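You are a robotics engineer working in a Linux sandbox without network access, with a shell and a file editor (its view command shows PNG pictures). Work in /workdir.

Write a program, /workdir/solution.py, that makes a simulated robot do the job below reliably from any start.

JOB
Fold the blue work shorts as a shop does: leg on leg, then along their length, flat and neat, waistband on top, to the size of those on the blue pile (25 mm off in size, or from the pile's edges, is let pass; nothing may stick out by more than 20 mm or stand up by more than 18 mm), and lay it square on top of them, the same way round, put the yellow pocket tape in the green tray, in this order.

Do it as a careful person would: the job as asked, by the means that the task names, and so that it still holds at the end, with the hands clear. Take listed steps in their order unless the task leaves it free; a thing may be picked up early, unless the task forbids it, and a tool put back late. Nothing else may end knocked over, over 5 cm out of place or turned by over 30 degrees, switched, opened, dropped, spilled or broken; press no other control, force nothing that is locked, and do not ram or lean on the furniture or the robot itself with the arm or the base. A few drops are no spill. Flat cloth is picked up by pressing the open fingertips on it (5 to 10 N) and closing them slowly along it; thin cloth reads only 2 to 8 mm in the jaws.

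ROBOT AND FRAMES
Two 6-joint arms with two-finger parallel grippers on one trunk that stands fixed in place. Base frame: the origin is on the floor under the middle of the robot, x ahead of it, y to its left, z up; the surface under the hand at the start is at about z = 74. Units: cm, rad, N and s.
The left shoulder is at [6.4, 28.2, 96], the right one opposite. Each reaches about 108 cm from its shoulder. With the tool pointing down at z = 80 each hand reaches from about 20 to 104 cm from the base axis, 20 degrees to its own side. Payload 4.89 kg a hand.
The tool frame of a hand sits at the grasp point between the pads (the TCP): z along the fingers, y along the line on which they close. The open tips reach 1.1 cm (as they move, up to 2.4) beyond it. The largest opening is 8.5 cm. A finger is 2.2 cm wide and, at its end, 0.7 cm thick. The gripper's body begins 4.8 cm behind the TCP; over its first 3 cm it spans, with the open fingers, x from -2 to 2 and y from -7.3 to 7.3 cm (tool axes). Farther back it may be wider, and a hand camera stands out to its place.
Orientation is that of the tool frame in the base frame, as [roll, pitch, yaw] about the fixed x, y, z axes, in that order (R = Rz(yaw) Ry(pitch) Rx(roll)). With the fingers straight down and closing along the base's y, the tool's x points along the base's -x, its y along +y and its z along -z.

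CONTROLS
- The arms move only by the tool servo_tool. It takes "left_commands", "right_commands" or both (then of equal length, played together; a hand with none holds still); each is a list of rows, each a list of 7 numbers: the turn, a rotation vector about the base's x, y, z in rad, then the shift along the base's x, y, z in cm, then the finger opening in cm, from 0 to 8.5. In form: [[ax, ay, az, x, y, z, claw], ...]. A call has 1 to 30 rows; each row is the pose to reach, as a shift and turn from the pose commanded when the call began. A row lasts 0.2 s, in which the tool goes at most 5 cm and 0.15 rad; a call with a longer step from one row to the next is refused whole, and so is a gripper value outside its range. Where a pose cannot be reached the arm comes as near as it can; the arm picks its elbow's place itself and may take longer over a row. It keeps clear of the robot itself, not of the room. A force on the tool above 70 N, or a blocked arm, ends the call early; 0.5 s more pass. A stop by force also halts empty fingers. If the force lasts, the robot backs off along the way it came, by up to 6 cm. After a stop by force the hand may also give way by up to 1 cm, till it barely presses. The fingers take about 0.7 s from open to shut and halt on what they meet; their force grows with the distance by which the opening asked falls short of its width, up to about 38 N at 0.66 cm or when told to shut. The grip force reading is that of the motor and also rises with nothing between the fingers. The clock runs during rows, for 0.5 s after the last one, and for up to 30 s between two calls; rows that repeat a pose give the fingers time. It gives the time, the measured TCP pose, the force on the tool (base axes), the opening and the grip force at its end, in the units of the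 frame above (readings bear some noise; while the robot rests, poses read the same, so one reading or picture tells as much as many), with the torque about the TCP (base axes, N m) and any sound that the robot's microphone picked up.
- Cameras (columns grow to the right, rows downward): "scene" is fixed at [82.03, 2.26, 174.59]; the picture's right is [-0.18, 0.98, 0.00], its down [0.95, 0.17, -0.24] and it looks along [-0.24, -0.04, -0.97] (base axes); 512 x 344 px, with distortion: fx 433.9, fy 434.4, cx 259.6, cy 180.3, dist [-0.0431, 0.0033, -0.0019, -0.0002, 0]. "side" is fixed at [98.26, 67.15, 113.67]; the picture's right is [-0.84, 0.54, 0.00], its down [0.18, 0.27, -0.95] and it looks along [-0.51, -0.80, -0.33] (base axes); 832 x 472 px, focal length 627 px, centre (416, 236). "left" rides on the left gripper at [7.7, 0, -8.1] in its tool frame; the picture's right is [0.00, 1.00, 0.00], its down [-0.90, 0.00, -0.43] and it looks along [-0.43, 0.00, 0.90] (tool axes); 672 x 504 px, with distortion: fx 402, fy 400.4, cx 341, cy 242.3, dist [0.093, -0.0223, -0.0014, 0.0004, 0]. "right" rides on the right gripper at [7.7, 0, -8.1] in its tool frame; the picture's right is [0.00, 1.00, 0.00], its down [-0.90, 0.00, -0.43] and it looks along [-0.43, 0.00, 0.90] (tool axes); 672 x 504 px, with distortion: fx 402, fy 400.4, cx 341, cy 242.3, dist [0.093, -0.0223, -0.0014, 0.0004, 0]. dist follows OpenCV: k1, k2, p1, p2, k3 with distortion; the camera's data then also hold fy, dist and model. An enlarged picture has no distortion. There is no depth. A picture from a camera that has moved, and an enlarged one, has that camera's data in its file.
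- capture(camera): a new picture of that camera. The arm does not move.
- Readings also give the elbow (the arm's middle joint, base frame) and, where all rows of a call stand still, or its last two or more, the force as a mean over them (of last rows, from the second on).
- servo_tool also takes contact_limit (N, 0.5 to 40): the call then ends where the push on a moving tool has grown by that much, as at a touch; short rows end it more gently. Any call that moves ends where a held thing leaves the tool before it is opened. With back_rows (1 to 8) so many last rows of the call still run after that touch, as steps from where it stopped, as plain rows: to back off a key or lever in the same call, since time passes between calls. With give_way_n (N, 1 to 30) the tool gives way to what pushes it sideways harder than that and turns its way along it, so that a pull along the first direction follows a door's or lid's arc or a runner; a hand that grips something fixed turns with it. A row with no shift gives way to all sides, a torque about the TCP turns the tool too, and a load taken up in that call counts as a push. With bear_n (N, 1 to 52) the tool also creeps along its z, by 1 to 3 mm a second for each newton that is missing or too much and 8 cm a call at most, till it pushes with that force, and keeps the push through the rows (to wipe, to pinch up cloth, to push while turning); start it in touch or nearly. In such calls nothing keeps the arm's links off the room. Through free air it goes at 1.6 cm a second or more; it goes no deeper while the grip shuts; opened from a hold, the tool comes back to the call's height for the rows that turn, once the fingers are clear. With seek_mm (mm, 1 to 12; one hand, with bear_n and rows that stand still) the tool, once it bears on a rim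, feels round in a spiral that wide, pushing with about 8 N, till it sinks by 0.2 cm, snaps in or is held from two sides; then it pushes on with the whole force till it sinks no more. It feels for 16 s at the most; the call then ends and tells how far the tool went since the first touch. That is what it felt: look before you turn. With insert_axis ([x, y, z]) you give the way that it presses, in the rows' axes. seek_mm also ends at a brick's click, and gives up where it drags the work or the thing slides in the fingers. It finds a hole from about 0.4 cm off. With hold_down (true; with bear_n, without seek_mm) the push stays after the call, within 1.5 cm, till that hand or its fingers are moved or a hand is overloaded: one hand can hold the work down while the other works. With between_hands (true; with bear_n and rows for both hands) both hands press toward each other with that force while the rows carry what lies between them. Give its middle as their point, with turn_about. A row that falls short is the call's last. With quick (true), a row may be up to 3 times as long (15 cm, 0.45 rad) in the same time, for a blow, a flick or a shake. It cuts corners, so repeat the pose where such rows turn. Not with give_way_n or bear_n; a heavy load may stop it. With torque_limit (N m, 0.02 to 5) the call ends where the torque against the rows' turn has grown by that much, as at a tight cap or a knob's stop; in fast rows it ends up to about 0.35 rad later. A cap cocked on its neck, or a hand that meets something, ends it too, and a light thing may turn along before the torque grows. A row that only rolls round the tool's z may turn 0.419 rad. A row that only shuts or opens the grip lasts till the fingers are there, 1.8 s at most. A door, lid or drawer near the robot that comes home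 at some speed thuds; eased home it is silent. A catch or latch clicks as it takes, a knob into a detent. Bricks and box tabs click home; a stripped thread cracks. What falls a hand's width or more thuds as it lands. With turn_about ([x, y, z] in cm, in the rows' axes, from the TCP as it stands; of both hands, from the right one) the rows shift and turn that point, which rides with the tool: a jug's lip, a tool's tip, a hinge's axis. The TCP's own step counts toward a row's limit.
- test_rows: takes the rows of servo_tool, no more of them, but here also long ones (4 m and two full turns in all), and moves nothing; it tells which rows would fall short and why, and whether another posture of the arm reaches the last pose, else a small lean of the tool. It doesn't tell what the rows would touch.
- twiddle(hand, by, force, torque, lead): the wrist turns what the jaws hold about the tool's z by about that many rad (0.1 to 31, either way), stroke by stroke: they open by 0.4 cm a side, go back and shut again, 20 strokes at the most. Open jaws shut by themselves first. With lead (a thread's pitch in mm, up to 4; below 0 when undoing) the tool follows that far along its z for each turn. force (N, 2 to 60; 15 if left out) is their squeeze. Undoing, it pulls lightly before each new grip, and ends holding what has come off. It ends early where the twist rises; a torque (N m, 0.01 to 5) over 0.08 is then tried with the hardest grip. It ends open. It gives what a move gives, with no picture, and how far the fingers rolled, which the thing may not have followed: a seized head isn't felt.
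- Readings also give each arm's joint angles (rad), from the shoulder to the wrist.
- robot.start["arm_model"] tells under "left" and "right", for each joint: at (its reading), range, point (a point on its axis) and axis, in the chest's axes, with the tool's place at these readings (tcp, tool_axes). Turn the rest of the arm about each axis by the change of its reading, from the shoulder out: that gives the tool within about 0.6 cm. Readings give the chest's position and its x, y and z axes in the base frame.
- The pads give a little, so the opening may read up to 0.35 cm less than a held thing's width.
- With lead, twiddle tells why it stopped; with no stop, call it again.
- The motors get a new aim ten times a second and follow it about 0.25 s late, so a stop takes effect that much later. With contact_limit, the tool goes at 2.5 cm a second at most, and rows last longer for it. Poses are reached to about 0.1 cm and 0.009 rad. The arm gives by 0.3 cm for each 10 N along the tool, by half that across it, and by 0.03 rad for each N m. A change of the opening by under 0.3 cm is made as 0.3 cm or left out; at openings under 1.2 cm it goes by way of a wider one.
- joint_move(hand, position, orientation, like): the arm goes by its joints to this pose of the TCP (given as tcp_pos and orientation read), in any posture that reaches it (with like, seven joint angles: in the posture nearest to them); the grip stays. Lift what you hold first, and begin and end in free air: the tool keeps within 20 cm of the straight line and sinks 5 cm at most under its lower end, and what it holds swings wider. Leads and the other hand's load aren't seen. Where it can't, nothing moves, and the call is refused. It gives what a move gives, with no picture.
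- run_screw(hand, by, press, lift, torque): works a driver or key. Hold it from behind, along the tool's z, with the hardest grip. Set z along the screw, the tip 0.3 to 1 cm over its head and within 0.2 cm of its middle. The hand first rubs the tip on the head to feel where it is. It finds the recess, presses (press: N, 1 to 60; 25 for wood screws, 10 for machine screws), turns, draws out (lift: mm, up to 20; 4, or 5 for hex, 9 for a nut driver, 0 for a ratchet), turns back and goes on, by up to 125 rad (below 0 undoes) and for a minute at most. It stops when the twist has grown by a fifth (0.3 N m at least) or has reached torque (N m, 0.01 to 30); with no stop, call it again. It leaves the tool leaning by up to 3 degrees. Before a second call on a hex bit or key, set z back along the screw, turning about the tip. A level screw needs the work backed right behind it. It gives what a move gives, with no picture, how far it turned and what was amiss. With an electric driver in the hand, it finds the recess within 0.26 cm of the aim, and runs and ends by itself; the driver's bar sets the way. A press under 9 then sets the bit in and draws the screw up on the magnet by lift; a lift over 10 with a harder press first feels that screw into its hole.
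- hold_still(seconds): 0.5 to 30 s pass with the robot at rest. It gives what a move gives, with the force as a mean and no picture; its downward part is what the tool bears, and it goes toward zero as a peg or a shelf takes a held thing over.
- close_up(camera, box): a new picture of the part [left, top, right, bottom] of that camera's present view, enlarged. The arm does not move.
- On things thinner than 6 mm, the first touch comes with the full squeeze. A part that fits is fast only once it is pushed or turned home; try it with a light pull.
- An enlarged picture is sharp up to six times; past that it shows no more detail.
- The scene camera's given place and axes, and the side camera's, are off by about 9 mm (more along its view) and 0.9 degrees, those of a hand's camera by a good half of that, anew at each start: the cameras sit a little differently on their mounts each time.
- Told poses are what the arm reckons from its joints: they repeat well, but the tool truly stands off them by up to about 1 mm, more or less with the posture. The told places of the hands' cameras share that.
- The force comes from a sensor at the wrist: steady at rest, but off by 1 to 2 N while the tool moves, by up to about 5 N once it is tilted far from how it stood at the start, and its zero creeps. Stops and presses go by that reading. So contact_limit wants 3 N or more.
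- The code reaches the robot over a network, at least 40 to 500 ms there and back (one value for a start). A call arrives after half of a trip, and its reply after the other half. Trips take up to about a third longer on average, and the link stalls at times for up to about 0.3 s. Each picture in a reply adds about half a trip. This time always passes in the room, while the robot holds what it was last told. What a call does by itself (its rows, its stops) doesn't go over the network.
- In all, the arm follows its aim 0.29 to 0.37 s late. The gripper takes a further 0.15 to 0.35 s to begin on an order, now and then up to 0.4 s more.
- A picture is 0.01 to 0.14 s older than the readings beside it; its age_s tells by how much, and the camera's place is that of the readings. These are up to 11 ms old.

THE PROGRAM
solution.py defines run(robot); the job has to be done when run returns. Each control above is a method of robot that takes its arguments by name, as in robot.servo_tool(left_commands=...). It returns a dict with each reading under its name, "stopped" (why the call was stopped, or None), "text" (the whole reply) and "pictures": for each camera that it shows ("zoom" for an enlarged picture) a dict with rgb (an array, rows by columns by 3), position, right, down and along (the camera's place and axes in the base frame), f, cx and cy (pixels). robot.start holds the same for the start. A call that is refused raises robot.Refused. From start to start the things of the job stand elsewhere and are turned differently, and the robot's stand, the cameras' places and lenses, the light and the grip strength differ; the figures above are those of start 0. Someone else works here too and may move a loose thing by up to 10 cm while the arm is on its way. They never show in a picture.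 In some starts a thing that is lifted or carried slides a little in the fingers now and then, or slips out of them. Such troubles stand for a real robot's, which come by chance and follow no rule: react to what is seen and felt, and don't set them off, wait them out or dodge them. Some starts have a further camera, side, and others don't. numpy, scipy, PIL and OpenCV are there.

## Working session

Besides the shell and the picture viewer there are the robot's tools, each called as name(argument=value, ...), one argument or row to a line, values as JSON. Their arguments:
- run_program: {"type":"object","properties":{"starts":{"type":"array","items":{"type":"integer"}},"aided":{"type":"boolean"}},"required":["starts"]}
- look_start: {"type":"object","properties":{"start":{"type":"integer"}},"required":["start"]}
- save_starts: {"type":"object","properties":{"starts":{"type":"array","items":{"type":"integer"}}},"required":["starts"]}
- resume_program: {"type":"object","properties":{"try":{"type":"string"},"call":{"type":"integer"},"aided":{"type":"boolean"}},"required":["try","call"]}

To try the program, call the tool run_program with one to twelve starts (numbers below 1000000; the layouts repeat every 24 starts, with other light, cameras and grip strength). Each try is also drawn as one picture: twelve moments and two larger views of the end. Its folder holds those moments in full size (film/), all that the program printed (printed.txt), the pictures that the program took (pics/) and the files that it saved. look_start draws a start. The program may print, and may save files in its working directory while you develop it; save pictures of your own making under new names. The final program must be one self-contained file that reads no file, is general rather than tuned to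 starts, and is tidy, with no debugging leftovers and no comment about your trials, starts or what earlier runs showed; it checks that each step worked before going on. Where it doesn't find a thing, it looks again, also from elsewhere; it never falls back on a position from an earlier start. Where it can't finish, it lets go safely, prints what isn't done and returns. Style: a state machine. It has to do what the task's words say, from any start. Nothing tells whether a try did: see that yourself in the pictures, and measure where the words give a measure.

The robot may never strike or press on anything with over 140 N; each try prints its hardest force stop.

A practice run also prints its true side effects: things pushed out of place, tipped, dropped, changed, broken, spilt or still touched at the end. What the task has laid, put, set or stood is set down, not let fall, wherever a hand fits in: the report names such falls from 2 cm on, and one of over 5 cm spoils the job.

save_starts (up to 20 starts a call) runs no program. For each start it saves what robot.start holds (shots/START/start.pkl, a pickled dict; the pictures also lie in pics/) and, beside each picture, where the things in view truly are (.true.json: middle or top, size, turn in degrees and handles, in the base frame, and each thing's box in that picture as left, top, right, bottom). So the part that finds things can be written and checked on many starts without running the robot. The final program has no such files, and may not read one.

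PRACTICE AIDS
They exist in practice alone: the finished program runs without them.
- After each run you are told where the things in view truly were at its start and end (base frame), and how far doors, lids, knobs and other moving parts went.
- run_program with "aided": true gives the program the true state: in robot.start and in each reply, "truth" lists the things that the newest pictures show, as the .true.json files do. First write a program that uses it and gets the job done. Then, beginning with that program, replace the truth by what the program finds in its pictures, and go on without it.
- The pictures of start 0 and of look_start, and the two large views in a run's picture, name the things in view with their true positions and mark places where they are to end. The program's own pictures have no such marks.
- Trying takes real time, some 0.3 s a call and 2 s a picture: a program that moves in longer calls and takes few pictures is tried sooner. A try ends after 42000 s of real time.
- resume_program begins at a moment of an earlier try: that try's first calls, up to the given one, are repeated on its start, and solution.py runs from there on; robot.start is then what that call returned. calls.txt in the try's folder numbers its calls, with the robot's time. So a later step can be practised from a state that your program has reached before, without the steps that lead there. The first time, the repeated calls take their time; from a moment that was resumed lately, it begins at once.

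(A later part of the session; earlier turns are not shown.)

```bash
cd /workdir; sed -n 398,495p dev/core.py; cat dev/e12.py dev/dbg.py dev/all.sh dev/mk.sh; nproc
```

```text
        return cls.ORIGIN + cls.CELL * max(found, key=cv2.contourArea)[:, 0]


class TopView:
    """A picture laid onto a level plane, with its colours taken relative to the table's."""

    def __init__(self, pic, z=TABLE_Z, table=None):
        pixels, depth = project(pic, np.dstack([Grid.XY, np.full(Grid.SHAPE, z)]))
        rgb = cv2.remap(pic["rgb"], pixels, None, cv2.INTER_LINEAR)
        free = np.uint8(~pic["hidden"])
        free[:2] = free[-2:] = free[:, :2] = free[:, -2:] = 0
        self.seen = cv2.remap(free, pixels, None, cv2.INTER_NEAREST).astype(bool) & (depth > 1.0)
        colour = np.log(cv2.GaussianBlur(rgb.astype(np.float32), (0, 0), 0.8) + 3.0)
        where = self.seen if table is None else self.seen & table
        samples = colour[where][::7] if where.sum() > 700 else colour.reshape(-1, 3)[::7]
        warm = 2 * samples[:, 0] - samples[:, 2]
        white = np.median(samples[warm >= np.percentile(warm, 85)], axis=0)
        colour -= white
        self.light = colour[..., 0]
        self.green = colour[..., 1] - colour[..., 0]
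        self.blue = colour[..., 2] - colour[..., 0]
        grey = np.log(cv2.GaussianBlur(pic["rgb"].astype(np.float32).sum(2), (0, 0), 0.7) + 10.0)
        self.grey = cv2.GaussianBlur(cv2.remap(grey, pixels, None, cv2.INTER_LINEAR), (0, 0), 0.8)

    def table(self):
        return self.seen & (self.light > -0.42) & (np.abs(self.blue) < 0.12) & (np.abs(self.green) < 0.07)

    def cloth(self):
        return (self.seen & (self.blue - 0.2 * self.light > 0.3) & (self.blue > -0.1) & (self.light < -0.3)
                & (self.green < 0.72 * self.blue + 0.08))

    def yellow(self):
        return self.seen & (self.blue < -0.55) & (self.green < 0.1) & (self.green > -0.4) & (self.light > -0.9)

    def tray(self):
        return self.seen & (self.green > 0.4) & (self.green - self.blue > 0.3)


def cloth_in(views):
    """Cells that some view shows as cloth and none as bare table."""
    return np.any([v.cloth() for v in views], axis=0) & ~np.any([v.table() for v in views], axis=0)


def best_span(values):
    """First and last index of the run with the largest sum."""
    total = np.r_[0.0, np.cumsum(values)]
    last = int(np.argmax(total - np.minimum.accumulate(total)))
    return int(np.argmin(total[:last + 1])), last


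def best_path(gain, bend):
    """For each row the column of the path that gathers the most gain, where a step sideways costs bend."""
    total, steps = gain[0], []
    for row in gain[1:]:
        ways = np.array([np.r_[-np.inf, total[:-1]] - bend, total, np.r_[total[1:], -np.inf] - bend])
        total = ways.max(0) + row
        steps.append(ways.argmax(0) - 1)
    path = [int(total.argmax())]
    for step in steps[::-1]:
        path.insert(0, path[0] + step[path[0]])
    return np.arange(len(gain)), np.array(path)


class Table:
    """The rectangle of the table top; inward points from its near edge to its far edge."""

    def __init__(self, views):
        votes = np.zeros(Grid.SHAPE, np.float32)
        for v in views:
            plain = v.table()
            votes += np.where(plain, np.clip(1.4 + 5 * v.light, -0.3, 1), np.where(v.cloth() | v.tray(), -0.05, -1.0)) * v.seen
        votes = np.clip(votes, -1, 1) - 0.02
        parts = Grid.blobs(Grid.morph(votes > 0.5, cv2.MORPH_OPEN, 1.5), 1500.0)
        if not parts:
            raise Trouble("the table is not in view")
        (cx, cy), (w, h), angle = cv2.minAreaRect(Grid.outline(parts[0]).astype(np.float32))
        angle += 90.0 if w > h else 0.0
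        angle += 180.0 if direction(angle) @ (cx, cy) < 0 else 0.0
        fits = [self.fit(votes, np.array([cx, cy]), angle + change) for change in np.arange(-6.0, 6.1, 0.5)]
        _, self.yaw, self.middle, self.half = max(fits, key=lambda f: f[0])
        self.yaw = wrap(self.yaw)
        self.inward = direction(self.yaw)
        self.across = left_of(self.inward)
        self.mask = self.clearance(Grid.XY) > 0.0

    @staticmethod
    def fit(votes, middle, yaw):
        steps = np.arange(-80.0, 80.0, 0.5)
        axes = np.array([direction(yaw), left_of(direction(yaw))])
        cut = Grid.read(votes, middle + steps[:, None, None] * axes[0] + steps[None, :, None] * axes[1])
        rows, cols = (130, 190), (90, 230)
        for _ in range(3):
            rows = best_span(cut[:, cols[0]:cols[1]].sum(1))
            cols = best_span(cut[rows[0]:rows[1]].sum(0))
        spans = np.array([rows, cols]) * 0.5 - 80.25
        return cut[rows[0]:rows[1], cols[0]:cols[1]].sum(), yaw, middle + spans.mean(1) @ axes, np.diff(spans)[:, 0] / 2

    def clearance(self, xy):
class Dev(Logged):
    CAP = 330.0
    def views(s):
        P = s.scene.pile; old = s.spy.tag; s.spy.tag = 'low'
        s.hands.look({'left': gaze(at(P.place((-2.0, -36.0)), TABLE_Z + 16.0), at(P.place((12.0, 10.0)), PILE_TOP))}); s.snap('side'); s.spy.tag = old
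    def step(s, state):
        if state in (State.PRESS, State.CHECK_STACK): s.CAP += 20
        nxt = super().step(state)
        if state in (State.STACK, State.PRESS): log('on pile', s.own(s.scene.pile)); print(state.name, s.own(s.scene.pile)[:120])
        if state is State.CHECK_STACK and nxt is not State.PRESS:
            log('truth', s.spy.truth)
            try: s.views()
            except Trouble as e: log('no low view', e)
        return nxt
def run(robot): Dev(robot).run()


import time, pickle, traceback
np.set_printoptions(precision=1, suppress=True, linewidth=220, legacy='1.25')
T0 = time.time()
LOG = open('log.txt', 'w')
def log(*a): print(*a, file=LOG, flush=True)
def r1(v): return np.round(np.array(v, float), 1).tolist()
HEAPS = {0: (87.1, 3.3), 1: (76.9, -0.4), 2: (91.5, 17.5), 3: (76.5, -0.6), 4: (77.9, 15.9), 5: (88.6, 5.3), 6: (46.7, 5.7), 7: (84.2, 0.5), 8: (84.7, -3.9), 9: (77.6, -0.5), 10: (81.2, -0.4), 11: (58.1, 1.4), 12: (78.3, 5.8), 13: (81.3, 4.2), 14: (90.3, 14.0), 15: (74.2, 2.3), 16: (74.3, 0.9), 17: (79.1, 6.2), 18: (75.4, 16.9), 19: (75.6, 7.8), 20: (86.5, 16.5), 21: (60.2, 0.4), 22: (84.6, 5.6), 23: (89.9, -2.8)}
class Spy:
    """dev only: logs every call"""
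    def __init__(s, robot):
        s.r = robot; s.start = {'arm_model': {h: {'point': [[6.0, 42.0 * SIDE[h], 0.0]]} for h in HANDS}, 'chest position': [0, 0, 96.0], **robot.start}; s.Refused = robot.Refused; s.n = 0; s.last = robot.start; s.truth = robot.start.get('truth'); s.tag = ''; s.known = None; s.body = None
    def shorts(s):
        for t in s.truth or []:
            if 'own_corners' in t: s.known = t
        return s.known
    def __getattr__(s, name):
        def call(**kw):
            r = getattr(s.r, name)(**kw); s.n += 1
            s.truth = r.get('truth', s.truth)
            if name == 'capture':
                p = dict(r['pictures'][kw['camera']]); l = s.last
                p['state'] = {k: v for k, v in l.items() if k.startswith(('left_', 'right_'))}; p['truth'] = s.truth; p['camera'] = kw['camera']; p['tag'] = s.tag
                p['mounting'] = s.body.mounting.get(kw['camera'], np.zeros(6))
                p['rgb'] = cv2.imencode('.png', p['rgb'], [cv2.IMWRITE_PNG_COMPRESSION, 1])[1]
                pickle.dump(p, open('cap%03d.pkl' % s.n, 'wb'))
                log('  #%d capture %s %s' % (s.n, kw['camera'], s.tag))
            elif 'left_tcp_pos' in r:
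                s.last = r
                n = len(kw.get('left_commands', kw.get('right_commands', [])))
                log('  #%d rows %d wall %.0f t %.1f' % (s.n, n, time.time() - T0, r['time']), (r['stopped'] or '')[:110],
                    *['%s %s F%s o%.2f' % (h[0].upper(), np.array(r[h + '_tcp_pos']), np.array(r[h + '_wrist_force']), r[h + '_opening']) for h in HANDS if h + '_commands' in kw])
                for line in r['text'].split('\n'):
                    if any(w in line for w in ('out of reach', 'short by', 'sound', 'heard', 'slip', 'left the')): log('     !', line[:220])
                t = s.shorts()
                if t: log('       own', t['own_corners'], 'neck', t['neck'], 'top', t['top_z'], 'open', t['lies_open'])
            return r
        return call
def gaze(eye, target):
    sight = unit(target - eye); y = unit(np.cross(UP, sight)); z = turn(y, 15.5) @ sight
    rot = np.column_stack([np.cross(y, z), y, z]); return Pose(eye - rot @ Body.CAMERA, rot, WIDE)
class Logged(Job):
    CAP = 270.0
    def __init__(s, robot):
        s.spy = Spy(robot); super().__init__(s.spy); s.spy.body = s.body; t = s.spy.shorts()
        s.layout = robot.layout if type(robot).__name__ == 'Mock' else t and min(HEAPS, key=lambda n: dist(HEAPS[n], t['centre'][:2]))
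        s.trail = []
    def tag(s, t): s.spy.tag = t; log('==', t)
    def snap(s, *cams):
        for c in cams:
            try: s.body.capture(c)
            except s.spy.Refused: pass
    def own(s, frame):
        t = s.spy.shorts()
        if not t: return ''
        f = lambda q: r1([*frame.local(q[:2]), q[2]])
        return 'C %s W %s %s H %s %s top %s box %s' % (f(t['neck']), *[f(t['own_corners'][k]) for k in (2, 3, 0, 1)], t['top_z'], [f(q)[:2] for q in t.get('corners', [])])
    def step(s, state):
        s.tag(state.name); s.trail.append(state.name)
        if s.spy.last['time'] > s.CAP and state not in (State.CHECK_STACK, State.STOW_TAPE, State.CHECK_TAPE): print('time cap'); return State.GIVE_UP
        try: nxt = super().step(state)
        except (Trouble, s.spy.Refused) as e: log('TROUBLE', repr(e)[:300]); s.tag('trouble'); s.snap('scene', 'side'); raise
        sc = s.scene
        if state is State.CALIBRATE:
            log('mount', {h: np.round(m, 2).tolist() for h, m in s.body.mounting.items()}, 'pile', sc.pile.origin, sc.pile.yaw, 'tray', sc.tray.origin, sc.tray.yaw, 'tape', sc.tape.origin, 'table', sc.table.middle, sc.table.yaw, sc.table.half)
            log([t for t in s.spy.truth or [] if 'own_corners' not in t])
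        if state is State.INSPECT and s.shorts: log('area', s.shorts.area, 'waist', s.waist)
        if state in (State.LEG_ON_LEG, State.CHECK_LEGS) and s.doubled: log('doubled', s.doubled.origin, s.doubled.yaw, s.own(s.doubled), 'twist', s.hands.twist)
        if state is State.CHECK_LEGS and s.shorts:
            shape = s.doubled.place(HALF_SHORTS); log('covers', s.shorts.covers(shape, sc.table, 2.5), 'beyond', s.shorts.beyond(shape), 'pile', sc.pile.origin, sc.pile.yaw); s.snap('side')
        return nxt
    def run(s):
        try: super().run()
        except Exception: log(traceback.format_exc()); print(traceback.format_exc()[-700:]); s.snap('scene', 'side', 'left', 'right')
        print(' '.join(s.trail), 't %.0f' % s.spy.last['time'])
def restore(s, mount, pile, tray, tape, table):
    s.body.mounting.update({h: np.array(m) for h, m in mount.items()}); sc = s.scene
    sc.pile, sc.tray, sc.tape = Frame(*pile), Frame(*tray), Frame(tape, 0.0)
    t = sc.table = Table.__new__(Table); t.middle, t.yaw, t.half = np.array(table[0]), table[1], np.array(table[2])
    t.inward = direction(t.yaw); t.across = left_of(t.inward); t.mask = t.clearance(Grid.XY) > 0.0
    for h in HANDS:
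        if s.body.opening(h) > 1.6: s.body.aim[h] = s.body.aim[h]._replace(grip=min(s.body.opening(h), WIDE))
R36 = ({'left': [0.17, -0.08, -0.0, 0.07, 0.23, -0.05], 'right': [-0.17, 0.27, 0.29, 0.32, 0.29, 0.09]}, ([73.3, -18.2], -17.3), ([55.4, -35.9], 90.0), [52.9, -21.4], ([78.4, -6.4], 0.0, [30.8, 54.8]))
cd /workdir/dev; sh mk.sh ${3:-e12.py}
(python3 ideal.py $1 > /tmp/m1.txt 2>&1 &  python3 ideal.py $2 > /tmp/m2.txt 2>&1; wait); cat /tmp/m1.txt /tmp/m2.txt | grep -v '^STACK C\|^PRESS C' | uniq -c | sed 's/^ *1 //; s/SURVEY CALIBRATE PARK_TAPE INSPECT LIFT_HEAP TAKE_TAIL SPREAD INSPECT/../; s/OPEN_OUT INSPECT LEG_ON_LEG CHECK_LEGS FOLD STACK CHECK_STACK PRESS CHECK_STACK STOW_TAPE CHECK_TAPE/OK/' | cut -c1-520
cd /workdir/dev; cat core.py job.py dbg.py $1 > ../solution.py
2
```

```bash
cd /workdir; cat dev/ideal.py; cat /tmp/mock/7/log.txt | tail -60
```

```text
"""mock with the cloth set to its ideal state after each step: checks reach and plans per layout"""
from mock import *
def go(n,slips=()):
    d=f'/tmp/mock/{n}'; os.makedirs(d,exist_ok=True); os.chdir(d); os.system('rm -f *')
    spec=importlib.util.spec_from_file_location('sol','/workdir/solution.py'); sol=importlib.util.module_from_spec(spec); spec.loader.exec_module(sol)
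    m=Mock(n,None,slips); S=sol.State; notes=[]
    def put(frame,ab,z=74.3): c=m.cloth; c.x=np.c_[frame.place(ab),np.full(len(ab),z)]; c.v[:]=0; c.awake=0
    class J(sol.Dev):
        def step(s,state):
            w=len(m.warn); nxt=super().step(state); a,b=-m.cloth.uv[:,0],m.cloth.uv[:,1]; sc=s.scene
            if state is S.SPREAD and s.visits[state]>=2: f=sc.place_to_spread(); put(sol.Frame(f.place((30,0)),f.yaw-12),np.c_[np.where(a>-29,a,-29+(a+29)*0.3),b]); notes.append('spread %s %.0f'%(f.origin,f.yaw))
            if state is S.OPEN_OUT and nxt is S.INSPECT: f=sc.place_to_open_out(); put(f,np.c_[a+2,b]); notes.append('open %s %.0f'%(f.origin,f.yaw))
            if state is S.LEG_ON_LEG and nxt is S.CHECK_LEGS: put(s.doubled,np.c_[a,abs(b)]); notes.append('double %s %.0f'%(s.doubled.origin,s.doubled.yaw))
            if state is S.STACK: put(sc.pile,np.c_[abs(a+26.8),abs(b)],77.8)
            if len(m.warn)>w:
                ws=[x for x in m.warn[w:] if 'overstretch' not in x]
                if ws: notes.append('WARN %s %s'%(state.name,ws[::max(1,len(ws)//2)][:3]))
            return nxt
        def fling(s,reach,span):
            r=super().fling(reach,span); s.reach=reach; return r
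    j=J(m); old=j.hands.longest_drape
    def ld(ends,drag,depth,longest,roll=0.0):
        p=old(ends,drag,depth,longest,roll)
        if p: notes.append('run%.0f'%min(sol.dist(p[0][h].tip[:2],p[-1][h].tip[:2]) for h in p[0]))
        return p
    j.hands.longest_drape=ld; oldp=j.hands.pat
    def pat(hand,places,yaw,height): notes.append('pats %d'%sum(bool(j.hands.pinch_options(hand,xy,yaw,30,height-0.6)) for xy in places)); oldp(hand,places,yaw,height)
    j.hands.pat=pat; j.run(); print('## layout',n,'reach',getattr(j,'reach',None),'|',' | '.join(notes))
for n in map(int,sys.argv[1].split(',')): go(n,[float(x) for x in sys.argv[2].split(',')] if len(sys.argv)>2 else ())
       own [[104.6, 30.2, 74.3], [109.6, 33.8, 74.3], [106.7, 34.9, 74.3], [103.3, 29.5, 74.4]] neck [112.0, 32.5, 76.4] top 79.0 open 0
  #254 capture left SURVEY
  #255 capture right SURVEY
  #256 rows 4 wall 51 t 311.8  L [ 50.1  48.  130. ] F[0 0 0] o8.50 R [ 50.1 -48.  130. ] F[0 0 0] o8.50
       own [[104.6, 30.2, 74.3], [109.6, 33.8, 74.3], [106.7, 34.9, 74.3], [103.3, 29.5, 74.4]] neck [112.0, 32.5, 76.4] top 79.0 open 0
  #257 capture left SURVEY
  #258 capture right SURVEY
  #259 rows 5 wall 52 t 314.6  L [ 72.1  20.  130. ] F[0 0 0] o8.50 R [ 72.1 -20.  130. ] F[0 0 0] o8.50
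       own [[104.6, 30.2, 74.3], [109.6, 33.8, 74.3], [106.7, 34.9, 74.3], [103.3, 29.5, 74.4]] neck [112.0, 32.5, 76.4] top 79.0 open 0
  #260 capture left SURVEY
  #261 capture right SURVEY
TROUBLE Trouble('not all the things are in view')
== trouble
  #262 capture scene trouble
  #263 capture side trouble
== SURVEY
  #264 rows 4 wall 54 t 317.9  L [ 46.1  27.  128. ] F[0 0 0] o8.50 R [ 46.1 -27.  128. ] F[0 0 0] o8.50
       own [[104.6, 30.2, 74.3], [109.6, 33.8, 74.3], [106.7, 34.9, 74.3], [103.3, 29.5, 74.4]] neck [112.0, 32.5, 76.4] top 79.0 open 0
  #265 capture left SURVEY
  #266 capture right SURVEY
  #267 rows 3 wall 54 t 320.3  L [ 58.1  27.  134. ] F[0 0 0] o8.50 R [ 58.1 -27.  134. ] F[0 0 0] o8.50
       own [[104.6, 30.2, 74.3], [109.6, 33.8, 74.3], [106.7, 34.9, 74.3], [103.3, 29.5, 74.4]] neck [112.0, 32.5, 76.4] top 79.0 open 0
  #268 capture left SURVEY
  #269 capture right SURVEY
  #270 rows 4 wall 55 t 322.9  L [ 50.1  48.  130. ] F[0 0 0] o8.50 R [ 50.1 -48.  130. ] F[0 0 0] o8.50
       own [[104.6, 30.2, 74.3], [109.6, 33.8, 74.3], [106.7, 34.9, 74.3], [103.3, 29.5, 74.4]] neck [112.0, 32.5, 76.4] top 79.0 open 0
  #271 capture left SURVEY
  #272 capture right SURVEY
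  #273 rows 5 wall 56 t 325.7  L [ 72.1  20.  130. ] F[0 0 0] o8.50 R [ 72.1 -20.  130. ] F[0 0 0] o8.50
       own [[104.6, 30.2, 74.3], [109.6, 33.8, 74.3], [106.7, 34.9, 74.3], [103.3, 29.5, 74.4]] neck [112.0, 32.5, 76.4] top 79.0 open 0
  #274 capture left SURVEY
  #275 capture right SURVEY
TROUBLE Trouble('not all the things are in view')
== trouble
  #276 capture scene trouble
  #277 capture side trouble
== SURVEY
  #278 rows 4 wall 58 t 329.0  L [ 46.1  27.  128. ] F[0 0 0] o8.50 R [ 46.1 -27.  128. ] F[0 0 0] o8.50
       own [[104.6, 30.2, 74.3], [109.6, 33.8, 74.3], [106.7, 34.9, 74.3], [103.3, 29.5, 74.4]] neck [112.0, 32.5, 76.4] top 79.0 open 0
  #279 capture left SURVEY
  #280 capture right SURVEY
  #281 rows 3 wall 58 t 331.4  L [ 58.1  27.  134. ] F[0 0 0] o8.50 R [ 58.1 -27.  134. ] F[0 0 0] o8.50
       own [[104.6, 30.2, 74.3], [109.6, 33.8, 74.3], [106.7, 34.9, 74.3], [103.3, 29.5, 74.4]] neck [112.0, 32.5, 76.4] top 79.0 open 0
  #282 capture left SURVEY
  #283 capture right SURVEY
  #284 rows 4 wall 59 t 334.0  L [ 50.1  48.  130. ] F[0 0 0] o8.50 R [ 50.1 -48.  130. ] F[0 0 0] o8.50
       own [[104.6, 30.2, 74.3], [109.6, 33.8, 74.3], [106.7, 34.9, 74.3], [103.3, 29.5, 74.4]] neck [112.0, 32.5, 76.4] top 79.0 open 0
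  #285 capture left SURVEY
  #286 capture right SURVEY
  #287 rows 5 wall 60 t 336.8  L [ 72.1  20.  130. ] F[0 0 0] o8.50 R [ 72.1 -20.  130. ] F[0 0 0] o8.50
       own [[104.6, 30.2, 74.3], [109.6, 33.8, 74.3], [106.7, 34.9, 74.3], [103.3, 29.5, 74.4]] neck [112.0, 32.5, 76.4] top 79.0 open 0
  #288 capture left SURVEY
  #289 capture right SURVEY
TROUBLE Trouble('not all the things are in view')
== trouble
  #290 capture scene trouble
  #291 capture side trouble
== SURVEY
  #292 rows 4 wall 62 t 340.1  L [ 46.  30. 115.] F[0 0 0] o8.50 R [ 46. -30. 115.] F[0 0 0] o8.50
       own [[104.6, 30.2, 74.3], [109.6, 33.8, 74.3], [106.7, 34.9, 74.3], [103.3, 29.5, 74.4]] neck [112.0, 32.5, 76.4] top 79.0 open 0
```

```bash
cd /workdir; grep -v '^       own' /tmp/mock/7/log.txt | head -90 | cut -c1-220; cat dev/mock.py
```

```text
== SURVEY
  #1 rows 5 wall 0 t 2.1  L [ 46.1  27.  128. ] F[0 0 0] o8.50 R [ 46. -27. 128.] F[0 0 0] o8.50
  #2 capture left SURVEY
  #3 capture right SURVEY
  #4 rows 3 wall 0 t 4.5  L [ 58.1  27.  134. ] F[0 0 0] o8.50 R [ 58. -27. 134.] F[0 0 0] o8.50
  #5 capture left SURVEY
  #6 capture right SURVEY
== CALIBRATE
  #7 rows 6 wall 1 t 7.5  L [ 81.   18.5 112.8] F[0 0 0] o8.50 R [ 43.3 -10.9 113.7] F[0 0 0] o8.50
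  #8 capture left CALIBRATE
  #9 capture right CALIBRATE
  #10 rows 8 wall 1 t 10.9  L [89.5 24.8 95.8] F[0 0 0] o8.50 R [ 45.6 -17.5  95.7] F[0 0 0] o8.50
  #11 capture left CALIBRATE
  #12 capture right CALIBRATE
mount {'left': [0.01, 0.05, -0.03, 0.04, 0.04, 0.08], 'right': [0.06, -0.0, 0.06, -0.02, -0.11, -0.06]} pile [ 57.1 -12.1] -34.018611646802185 tray [ 42.1 -15.2] 45.0 tape [89.7 21.2] table [79.4 -9.4] -45.0 [30.8 55.2]
[]
== PARK_TAPE
  #13 rows 5 wall 2 t 13.7  L [87.3 21.5 97.9] F[0 0 0] o8.50
  #14 capture left PARK_TAPE
  #15 rows 5 wall 2 t 16.1  L [89.7 21.2 81. ] F[0 0 0] o8.50
  #16 rows 5 wall 2 t 19.0  L [89.7 21.2 76.5] F[0 0 0] o8.50
  #17 rows 1 wall 2 t 20.3  L [89.7 21.2 76.5] F[0 0 0] o5.10
  #18 rows 22 wall 2 t 25.8  L [ 26.  -27.   77.9] F[0 0 0] o5.10
  #19 rows 3 wall 2 t 27.5  L [ 26.  -27.   76.4] F[0 0 0] o5.10
  #20 rows 6 wall 2 t 29.8  L [ 26.1 -27.   82.5] F[0 0 0] o6.50
== INSPECT
  #21 rows 10 wall 2 t 32.9  L [ 70.4  17.  122.1] F[0 0 0] o8.50 R [ 70.3 -18.9 122.1] F[0 0 0] o8.50
  #22 capture left INSPECT
  #23 capture right INSPECT
area 616.5625 waist None
== LIFT_HEAP
  #24 rows 8 wall 3 t 36.4  L [74.3  5.2 76.7] F[0 0 0] o4.50
  #25 rows 12 wall 3 t 39.9  L [74.4  5.2 76.7] F[0 0 0] o1.44
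  #26 rows 3 wall 3 t 41.6  L [74.3  5.2 80.7] F[0 0 0] o1.44
== TAKE_TAIL
  #27 rows 30 wall 3 t 48.7  L [108.1  35.9 100.4] F[0 0 0] o1.44 R [ 44. -46. 116.] F[0 0 0] o8.50
  #28 rows 7 wall 3 t 51.2  L [108.1  35.9 100.4] F[0 0 0] o1.44 R [ 71.9   6.1 110.2] F[0 0 0] o8.50
  #29 capture right TAKE_TAIL
  #30 rows 6 wall 3 t 53.8  L [108.3  35.9  88. ] F[0 0 0] o1.44 R [ 78.1  15.  105.6] F[0 0 0] o8.50
  #31 capture right TAKE_TAIL
  #32 rows 10 wall 4 t 57.3  L [101.1  29.6  83.1] F[0 0 0] o3.00
== INSPECT
  #33 rows 7 wall 4 t 59.8  L [ 73.4  27.9 122.1] F[0 0 0] o8.50 R [ 71.1  -8.5 121.1] F[0 0 0] o8.50
  #34 capture left INSPECT
  #35 capture right INSPECT
area 167.125 waist None
== LIFT_HEAP
  #36 rows 9 wall 4 t 63.4  L [101.3  35.2  76.8] F[0 0 0] o4.50
  #37 rows 12 wall 4 t 66.9  L [101.4  35.2  76.8] F[0 0 0] o2.88
  #38 rows 3 wall 4 t 68.6  L [101.3  35.2  80.8] F[0 0 0] o2.88
== TAKE_TAIL
  #39 rows 30 wall 5 t 75.7  L [ 91.8  19.5 113.1] F[0 0 0] o2.88 R [ 44. -46. 116.] F[0 0 0] o8.50
  #40 rows 13 wall 5 t 79.4  L [108.1  35.9 100.4] F[0 0 0] o2.88 R [ 71.9   6.1 110.2] F[0 0 0] o8.50
  #41 capture right TAKE_TAIL
  #42 rows 6 wall 5 t 82.0  L [108.3  35.9  88. ] F[0 0 0] o2.88 R [ 78.1  15.  105.6] F[0 0 0] o8.50
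  #43 capture right TAKE_TAIL
  #44 rows 10 wall 5 t 85.5  L [101.1  29.6  83.1] F[0 0 0] o3.00
== INSPECT
  #45 rows 7 wall 5 t 88.0  L [ 73.4  27.9 122.1] F[0 0 0] o8.50 R [ 71.1  -8.5 121.1] F[0 0 0] o8.50
  #46 capture left INSPECT
  #47 capture right INSPECT
area 112.5 waist None
== LIFT_HEAP
  #48 rows 9 wall 5 t 91.6  L [105.2  38.1  76.8] F[0 0 0] o4.50
  #49 rows 12 wall 5 t 95.1  L [105.3  38.1  76.8] F[0 0 0] o5.76
  #50 rows 3 wall 5 t 96.8  L [105.2  38.1  80.8] F[0 0 0] o5.76
== TAKE_TAIL
  #51 rows 30 wall 6 t 103.9  L [ 91.8  19.5 113.1] F[0 0 0] o5.76 R [ 44. -46. 116.] F[0 0 0] o8.50
  #52 rows 13 wall 6 t 107.6  L [108.1  35.9 100.4] F[0 0 0] o5.76 R [ 71.9   6.1 110.2] F[0 0 0] o8.50
  #53 capture right TAKE_TAIL
  #54 rows 6 wall 6 t 110.2  L [108.3  35.9  88. ] F[0 0 0] o5.76 R [ 78.1  15.  105.6] F[0 0 0] o8.50
  #55 capture right TAKE_TAIL
  #56 rows 10 wall 6 t 113.7  L [101.1  29.6  83.1] F[0 0 0] o3.00
== INSPECT
  #57 rows 7 wall 6 t 116.2  L [ 73.4  27.9 122.1] F[0 0 0] o8.50 R [ 71.1  -8.5 121.1] F[0 0 0] o8.50
  #58 capture left INSPECT
  #59 capture right INSPECT
area 130.6875 waist None
== LIFT_HEAP
  #60 rows 9 wall 7 t 119.8  L [101.4  31.1  76.8] F[0 0 0] o4.50
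  #61 rows 12 wall 7 t 123.3  L [101.5  31.1  76.8] F[0 0 0] o4.80
  #62 rows 3 wall 7 t 125.0  L [101.4  31.1  80.8] F[0 0 0] o4.80
== TAKE_TAIL
  #63 rows 30 wall 7 t 132.1  L [ 91.8  19.5 113.1] F[0 0 0] o4.80 R [ 44. -46. 116.] F[0 0 0] o8.50
  #64 rows 13 wall 7 t 135.8  L [108.1  35.9 100.4] F[0 0 0] o4.80 R [ 71.9   6.1 110.2] F[0 0 0] o8.50
  #65 capture right TAKE_TAIL
  #66 rows 6 wall 7 t 138.4  L [108.3  35.9  88. ] F[0 0 0] o4.80 R [ 78.1  15.  105.6] F[0 0 0] o8.50
  #67 capture right TAKE_TAIL
  #68 rows 10 wall 8 t 141.9  L [101.1  29.6  83.1] F[0 0 0] o3.00
== INSPECT
"""kinematic robot + crude one-layer cloth, to catch bugs offline"""
import sys,os,pickle,json,importlib.util,copy
sys.path.insert(0,'/workdir/dev')
import numpy as np, cv2
from scipy.spatial import Delaunay
from scipy.spatial.transform import Rotation
import core as C
from t2 import truth as shot_truth
HALF=[(0,18.8),(4,19),(27,27.2),(46.5,29.7),(46.5,5.5),(28.7,0)]
PILES={0:(84.8,-33.2,6.5),1:(87.7,-42.8,-9.5),2:(94.4,-22.3,16.4),4:(86,-24,0),14:(92,-23,-10),16:(86,-39,5),18:(85,-24,-5),20:(90,-25,5)}
class Refused(Exception): pass
class Cloth:
    def __init__(s,centre,rng):
        poly=np.array(HALF+[(a,-b) for a,b in HALF[-2::-1]],np.float32)
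        rim=C.along_outline(poly,3.6); g=np.array([(a,b) for a in np.arange(3,54,3.5) for b in np.arange(-31.5,32,3.5) if cv2.pointPolygonTest(poly,(float(a),float(b)),True)>2])
        s.uv=np.vstack([rim,g]); T=Delaunay(s.uv).simplices
        s.T=np.array([t for t in T if cv2.pointPolygonTest(poly,tuple(map(float,s.uv[t].mean(0))),True)>0.2])
        E=np.unique(np.sort(np.vstack([s.T[:,[0,1]],s.T[:,[1,2]],s.T[:,[0,2]]]),1),axis=0); s.E=E
        n=len(s.uv); s.L=np.linalg.norm(s.uv[E[:,0]]-s.uv[E[:,1]],axis=1)
        from scipy.sparse import coo_matrix, csgraph
        d=np.linalg.norm(s.uv[:,None]-s.uv,axis=2); mid=(s.uv[:,None]+s.uv)/2
        ok=(d<11)&~((mid[...,0]>29)&(s.uv[:,None,1]*s.uv[None,:,1]<0)); s.geo=csgraph.shortest_path(np.where(ok,d,0))
        s.B=np.argwhere(np.triu(ok&(d>5.5)&(d<7.6))); s.LB=d[s.B[:,0],s.B[:,1]]
        mk=lambda E:coo_matrix((np.r_[np.ones(len(E)),-np.ones(len(E))],(np.r_[E[:,0],E[:,1]],np.r_[np.arange(len(E)),np.arange(len(E))])),(n,len(E))).tocsr()
        s.M=mk(E); s.MB=mk(s.B); s.MT=s.M.T.tocsr(); s.MBT=s.MB.T.tocsr()
        s.own=[np.argmin(np.linalg.norm(s.uv-p,axis=1)) for p in ((46.5,30),(46.5,-30),(0,-18.8),(0,18.8),(0,0))]
        D=Delaunay(s.uv); s.lines=[]
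        for q in (np.linspace((4,-18.5),(4,18.5),20),np.linspace((4,0),(28.3,0),14)):
            k=D.find_simplex(q); w=np.einsum('nij,nj->ni',D.transform[k,:2],q-D.transform[k,2]); s.lines.append((D.simplices[k],np.c_[w,1-w.sum(1)]))
        x=s.uv.copy(); z=np.zeros(n)
        for nrm,off in (((0.35,-0.94),16),((-0.9,-0.43),-16),((0.1,1.0),21),((1,-0.2),44)):
            nrm=C.unit(nrm); dd=x@nrm-off; x=x-2*np.maximum(dd,0)[:,None]*nrm
        x=(x-(x.min(0)+x.max(0))/2)@C.turn(C.UP,180+rng.uniform(-30,30))[:2,:2].T+centre
        s.x=np.c_[x,np.full(n,74.3)]; s.v=np.zeros((n,3)); s.pins={}; s.awake=0
    def step(s,floor,pins,dt=0.0125):
        s.v[:,2]-=981*dt; s.v*=0.985; p=s.x+s.v*dt; fl=floor(s.x); touch=(p[:,2]<fl)&(s.x[:,2]>fl-4)
        p[touch,:2]=s.x[touch,:2]
        for it in range(8):
            d=s.MT@p; l=np.sqrt((d*d).sum(1))+1e-9; p-=s.M@(d*(0.27*(l-s.L)/l)[:,None])
            if it%4==0: d=s.MBT@p; l=np.sqrt((d*d).sum(1))+1e-9; p-=s.MB@(d*(0.006*(l-s.LB)/l)[:,None])
            for i,q in pins:
                p[i]=q; 
                if it%4==3:
                    d=p-q; l=np.sqrt((d*d).sum(1))+1e-9; p-=d*(np.maximum(l-s.geo[i],0)/l)[:,None]
            p[touch,2]=np.maximum(p[touch,2],fl[touch])
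        d=p[touch,:2]-s.x[touch,:2]; l=np.linalg.norm(d,axis=1,keepdims=True)+1e-9; p[touch,:2]=s.x[touch,:2]+d*np.maximum(l-0.06,0)/l
        s.v=(p-s.x)/dt; s.v[touch]*=0.3; s.x=p
class Mock:
    Refused=Refused
    def __init__(s,n,variant=None,slips=()):
        s.variant=variant; s.layout=n; s.start=st=pickle.load(open(f'/workdir/shots/{n}/start.pkl','rb')); th=shot_truth(n); s.t=0; s.slips=list(slips); s.calls=0
        tr=th.get('green tray',{'centre':[42.1,-15.2],'yaw':-135}); s.tray=C.Frame(tr['centre'][:2],tr['yaw']+90)
        p=th.get('pile'); c=(*p['centre'][:2],p['yaw']+90) if p else PILES[n]; s.pile=C.Frame(C.Frame(c[:2],c[2]).place(-C.PILE_SIZE/2),c[2]); s.warn=[]
        s.tape=np.array(th['yellow pocket tape']['centre']); s.cloth=Cloth(np.array(th['blue work shorts']['centre'][:2]),np.random.default_rng(n))
        s.table=s.tray.place([(-8.5,24.5),(53,24.5),(53,-85.5),(-8.5,-85.5)])
        s.floor=np.where(C.Grid.fill(s.pile.place(C.PILE_OUTLINE)),77.5,np.where(C.Grid.fill(s.table),74.3,0.0))
        s.arm={h:C.Arm(st,h) for h in C.HANDS}; s.P={h:np.array(st[h+'_tcp_pos']) for h in C.HANDS}
        s.R={h:Rotation.from_euler('xyz',st[h+'_orientation']).as_matrix() for h in C.HANDS}; s.G={h:8.5 for h in C.HANDS}; s.held={}; s.cam=copy.deepcopy(st['pictures']); s.warn=[]
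        st['truth']=s.truth(); s.film=[]
    def truth(s):
        x=s.cloth.x; o=np.round(x[s.cloth.own],1).tolist()
        return [dict(name='blue work shorts',centre=[0,0,0],own_corners=o[:4],neck=o[4],top_z=round(x[:,2].max(),1),lies_open=0)]
    def reply(s,stopped=None):
        r=dict(time=s.t,stopped=stopped,text='',truth=s.truth(),pictures={})
        for h in C.HANDS:
            k=s.held.get(h); r.update({h+'_tcp_pos':s.P[h].tolist(),h+'_orientation':Rotation.from_matrix(s.R[h]).as_euler('xyz').tolist(),h+'_wrist_force':[0,0,0],h+'_finger_force':0,
               h+'_opening':s.G[h] if k is None else 5.1 if k=='tape' else 0.48*k[1]})
        return r
    def hold_still(s,seconds): s.t+=seconds+0.5; return s.reply()
    def servo_tool(s,quick=False,contact_limit=None,bear_n=None,**kw):
        s.calls+=1; rows={h:np.array(kw[h+'_commands']) for h in C.HANDS if h+'_commands' in kw}; base={h:(s.P[h].copy(),s.R[h].copy()) for h in rows}; n=len(next(iter(rows.values()))); s.t+=1.1
        for r in rows.values():
            d=np.diff(np.vstack([np.zeros(7),r]),axis=0); k=3 if quick else 1
            if len(r)!=n or n>30 or np.linalg.norm(d[:,3:6],axis=1).max()>5*k or np.linalg.norm(d[:,:3],axis=1).max()>0.15*k+0.01 or r[:,6].min()<0 or r[:,6].max()>8.5 or np.isnan(r).any(): raise Refused('bad rows %.2f %.2f'%(np.linalg.norm(d[:,3:6],axis=1).max(),np.linalg.norm(d[:,:3],axis=1).max()))
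        for i in range(n):
            old={h:s.P[h]+1.8*s.R[h][:,2] for h in C.HANDS}; dt=0.2
            for h,r in rows.items():
                p=base[h][0]+r[i,3:6]; R=Rotation.from_rotvec(r[i,:3]).as_matrix()@base[h][1]
                if contact_limit: dt=max(dt,C.dist(p,s.P[h])/2.5)
                if not s.arm[h].reaches(p,R,0.0): s.warn.append(f'call {s.calls} row {i} {h} unreachable {p.round(0)}')
                ax=s.arm[h].wrist(p,R)[2]
                if ax@R[:,0]>0.98: s.warn.append(f'call {s.calls} row {i} {h} joint6')
                low=min((p+R@q)[2] for q in ([0,7.3,-4.8],[0,-7.3,-4.8],[10,0,-8.1]))
                if low<75: s.warn.append(f'call {s.calls} row {i} {h} body low {low:.1f}')
                was=s.G[h]; s.P[h],s.R[h],s.G[h]=p,R,r[i,6]; tip=p+1.8*R[:,2]
                if h in s.held and s.G[h]>(5.2 if s.held[h]=='tape' else 1.5):
                    if s.held[h]=='tape': s.tape[2]=75.4
                    del s.held[h]
                elif h not in s.held and s.G[h]<4.6 and C.dist(s.tape[:2],p[:2])<1.5 and p[2]<78: s.held[h]='tape'
                elif h not in s.held and s.G[h]<0.1<was and bear_n:
                    d=np.linalg.norm(s.cloth.x-tip,axis=1); idx=[]
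                    for j in np.argsort(d):
                        if d[j]<2.8 and all(s.cloth.geo[j,q]>9 for q in idx): idx.append(j)
                    if idx: s.held[h]=(idx,len(idx))
                if s.held.get(h)=='tape': s.tape=p-[0,0,1.1]
            a,b=(s.arm[h].spheres(s.P[h],s.R[h]) for h in C.HANDS); gap=(np.linalg.norm(a[:,None,:3]-b[:,:3],axis=2)-a[:,None,3]-b[:,3]).min()
            if gap<-3.5: s.warn.append(f'call {s.calls} row {i} gap {gap:.1f}')
            hc=[h for h in s.held if s.held[h]!='tape']; s.cloth.awake=6 if hc else s.cloth.awake-1; s.t+=dt
            if s.cloth.awake>0:
                for u in np.arange(1,17)/16:
                    s.cloth.step(lambda x:C.Grid.read(s.floor,x[:,:2]),[(j,old[h]+u*(s.P[h]+1.8*s.R[h][:,2]-old[h])) for h in hc for j in s.held[h][0]])
            if s.slips and s.t>s.slips[0] and s.held:
                s.slips.pop(0); h=list(s.held)[-1]
                if s.held.pop(h)=='tape': s.tape[2]=75.4
                for _ in range(80): s.cloth.step(lambda x:C.Grid.read(s.floor,x[:,:2]),[(j,s.P[k]) for k in s.held if s.held[k]!='tape' for j in s.held[k][0]])
                return s.reply('a held thing left the tool')
            if len(hc)==2:
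                over=C.dist(s.P['left'],s.P['right'])-min(s.cloth.geo[a,b] for a in s.held['left'][0] for b in s.held['right'][0])
                if contact_limit and over>-1: return s.reply('the force on the tool changed by as much as was asked')
                if over>2.5: s.warn.append(f'call {s.calls} row {i} overstretch {over:.1f}')
        return s.reply()
    def capture(s,camera):
        if camera not in s.cam: raise Refused('no such camera')
        s.calls+=1; s.t+=0.35; p=dict(s.cam[camera])
        if camera in C.HANDS:
            R=s.R[camera]; p.update(position=s.P[camera]+R@[7.7,0,-8.1],right=R@[0,1,0],down=R@C.unit([-.9,0,-.43]),along=R@C.unit([-.43,0,.9]))
        im=np.zeros_like(p['rgb'])+np.uint8([95,95,100])
        def fill(pts,col):
            px,d=C.project(p,pts)
            if d.min()>3 and np.abs(px).max()<1500: cv2.fillPoly(im,[np.int32(px*8)],col,shift=3)
        flat=lambda q,z:np.c_[q,np.full(len(q),z)]
        for a in np.arange(-8.5,53,6.15):
            for b in np.arange(-85.5,24,5.5): fill(flat(s.tray.place([(a,b),(a+6.15,b),(a+6.15,b+5.5),(a,b+5.5)]),74),(205,192,180))
        fill(flat(s.pile.place(C.along_outline(C.PILE_OUTLINE,3)),76.8),(70,76,92)); fill(flat(s.tray.place([(-4.2,-7),(4.2,-7),(4.2,7),(-4.2,7)]),76),(30,110,45))
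        ring=np.array([C.direction(a) for a in range(0,360,30)]); fill(flat(s.tape[:2]+2.5*ring,s.tape[2]+1.2),(215,160,20)); fill(flat(s.tape[:2]+1.3*ring,s.tape[2]+1.2),(35,35,38))
        for t in s.cloth.T[np.argsort(s.cloth.x[s.cloth.T,2].mean(1))]: fill(s.cloth.x[t],(70,76,92))
        for idx,w in s.cloth.lines:
            px,d=C.project(p,(s.cloth.x[idx]*w[...,None]).sum(1))
            if d.min()>3 and np.abs(px).max()<1500: cv2.polylines(im,[np.int32(px*8)],False,(52,57,70),2,cv2.LINE_AA,3)
        p['rgb']=im; r=s.reply(); r['pictures']={camera:p}
        if camera in C.HANDS: s.film.append(im[::-1,::-1,::-1])
        return r
if __name__=='__main__':
    from mont import mont
    for n in map(int,sys.argv[1].split(',')):
        d=f'/tmp/mock/{n}'; os.makedirs(d,exist_ok=True); os.chdir(d); os.system('rm -f *')
        spec=importlib.util.spec_from_file_location('sol','/workdir/solution.py'); sol=importlib.util.module_from_spec(spec); spec.loader.exec_module(sol)
        m=Mock(n,tuple(sys.argv[2].split(',')) if len(sys.argv)>2 and sys.argv[2]!='-' else None,[float(x) for x in sys.argv[3].split(',')] if len(sys.argv)>3 else ()); sol.run(m)
        print('start',n,'t %.0f'%m.t,'warnings',len(m.warn),m.warn[::max(1,len(m.warn)//5)][:6])
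        if m.film: cv2.imwrite('film.png',mont([np.ascontiguousarray(f) for f in m.film[4:]],5,340))
```

View /tmp/mock/7/film.png

```text
The path /tmp/mock/7/film.png does not exist. Please provide a valid path.
```

```bash
cd /workdir/dev; cat maps.py; python3 maps.py 7,8,6,11 2>&1 | tail; ls -la /tmp/a.png
```

```text
from r12 import *
def mscene(n):
    L=[l for l in open(f'/tmp/mock/{n}/log.txt') if l.startswith('mount')][-1]
    v=[float(x) for x in re.findall(r'-?\d+\.?\d*(?:e-?\d+)?',L[L.index('pile'):])]
    sc=Scene(ARM); sc.pile,sc.tray,sc.tape=Frame(v[0:2],v[2]),Frame(v[3:5],v[5]),Frame(v[6:8],0)
    t=sc.table=Table.__new__(Table); t.middle,t.yaw,t.half=np.array(v[8:10]),v[10],np.array(v[11:13]); t.inward=direction(t.yaw); t.across=left_of(t.inward); t.mask=t.clearance(Grid.XY)>0
    from t2 import truth
    c=np.array(truth(n)['blue work shorts']['centre'][:2]); sc.heap=Shorts([],np.linalg.norm(Grid.XY-c,axis=2)<14); sc.tape0=sc.tape.origin
    sc.tape=Frame(sc.parking_place(sc.heap),0); return sc
FULL=np.vstack([HALF_SHORTS,HALF_SHORTS[-2:0:-1]*(1,-1)])
def draw(sc,n):
    im=np.zeros(Grid.SHAPE+(3,),np.uint8); im[sc.table.mask]=110; im[sc.pile_mask()]=(60,70,130); im[sc.tray_mask()]=(0,140,0); im[sc.heap.mask]=90
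    dot(im,sc.tape.origin,(255,220,0),10); dot(im,sc.tape0,(140,120,0),10)
    for h in HANDS:
        for r in (90,103): poly(im,[ARM[h].base[:2]+r*direction(a) for a in range(-80,81,2)],(60,60,60),False)
    f=sc.place_to_spread(); poly(im,f.place([(0,-28),(0,28),(36,19),(36,-19)]),(255,255,255),w=2)
    o=sc.place_to_open_out(); poly(im,o.place(FULL+(2,0)),(255,80,80),w=2)
    out='%d tape %s spread %s %.0f open %s %.0f'%(n,sc.tape.origin,f.origin,f.yaw,o.origin,o.yaw)
    for h,col in (('left',(0,255,255)),('right',(255,0,255))):
        d=sc.place_to_double(h,36.0); poly(im,d.place(HALF_SHORTS),col,w=2); out+=' %s %s %.0f'%(h,d.origin,d.yaw)
    print(out); return show(im[40:620,:500])
if __name__=='__main__':
    cv2.imwrite('/tmp/a.png',mont([draw(mscene(n),n) for n in map(int,sys.argv[1].split(','))],3,580))
7 tape [ 26.  -26.5] spread [75. 24.] -45 open [93. -4.] -35 left [99. 32.] 20 right [101. -10.] -55
8 tape [ 26.  -26.5] spread [73. 22.] -45 open [89. -6.] -45 left [103.  26.] 15 right [101. -10.] -55
6 tape [ 27.5 -16.5] spread [43. 16.] 0 open [79. 24.] 5 left [75. 42.] 20 right [79. 26.] -10
11 tape [ 37.  -26.5] spread [45.  6.] 0 open [81. 12.] 5 left [89. 30.] 5 right [85. 20.] -5
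-rw-r--r-- 1 agent agent 98390 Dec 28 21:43 /tmp/a.png
```

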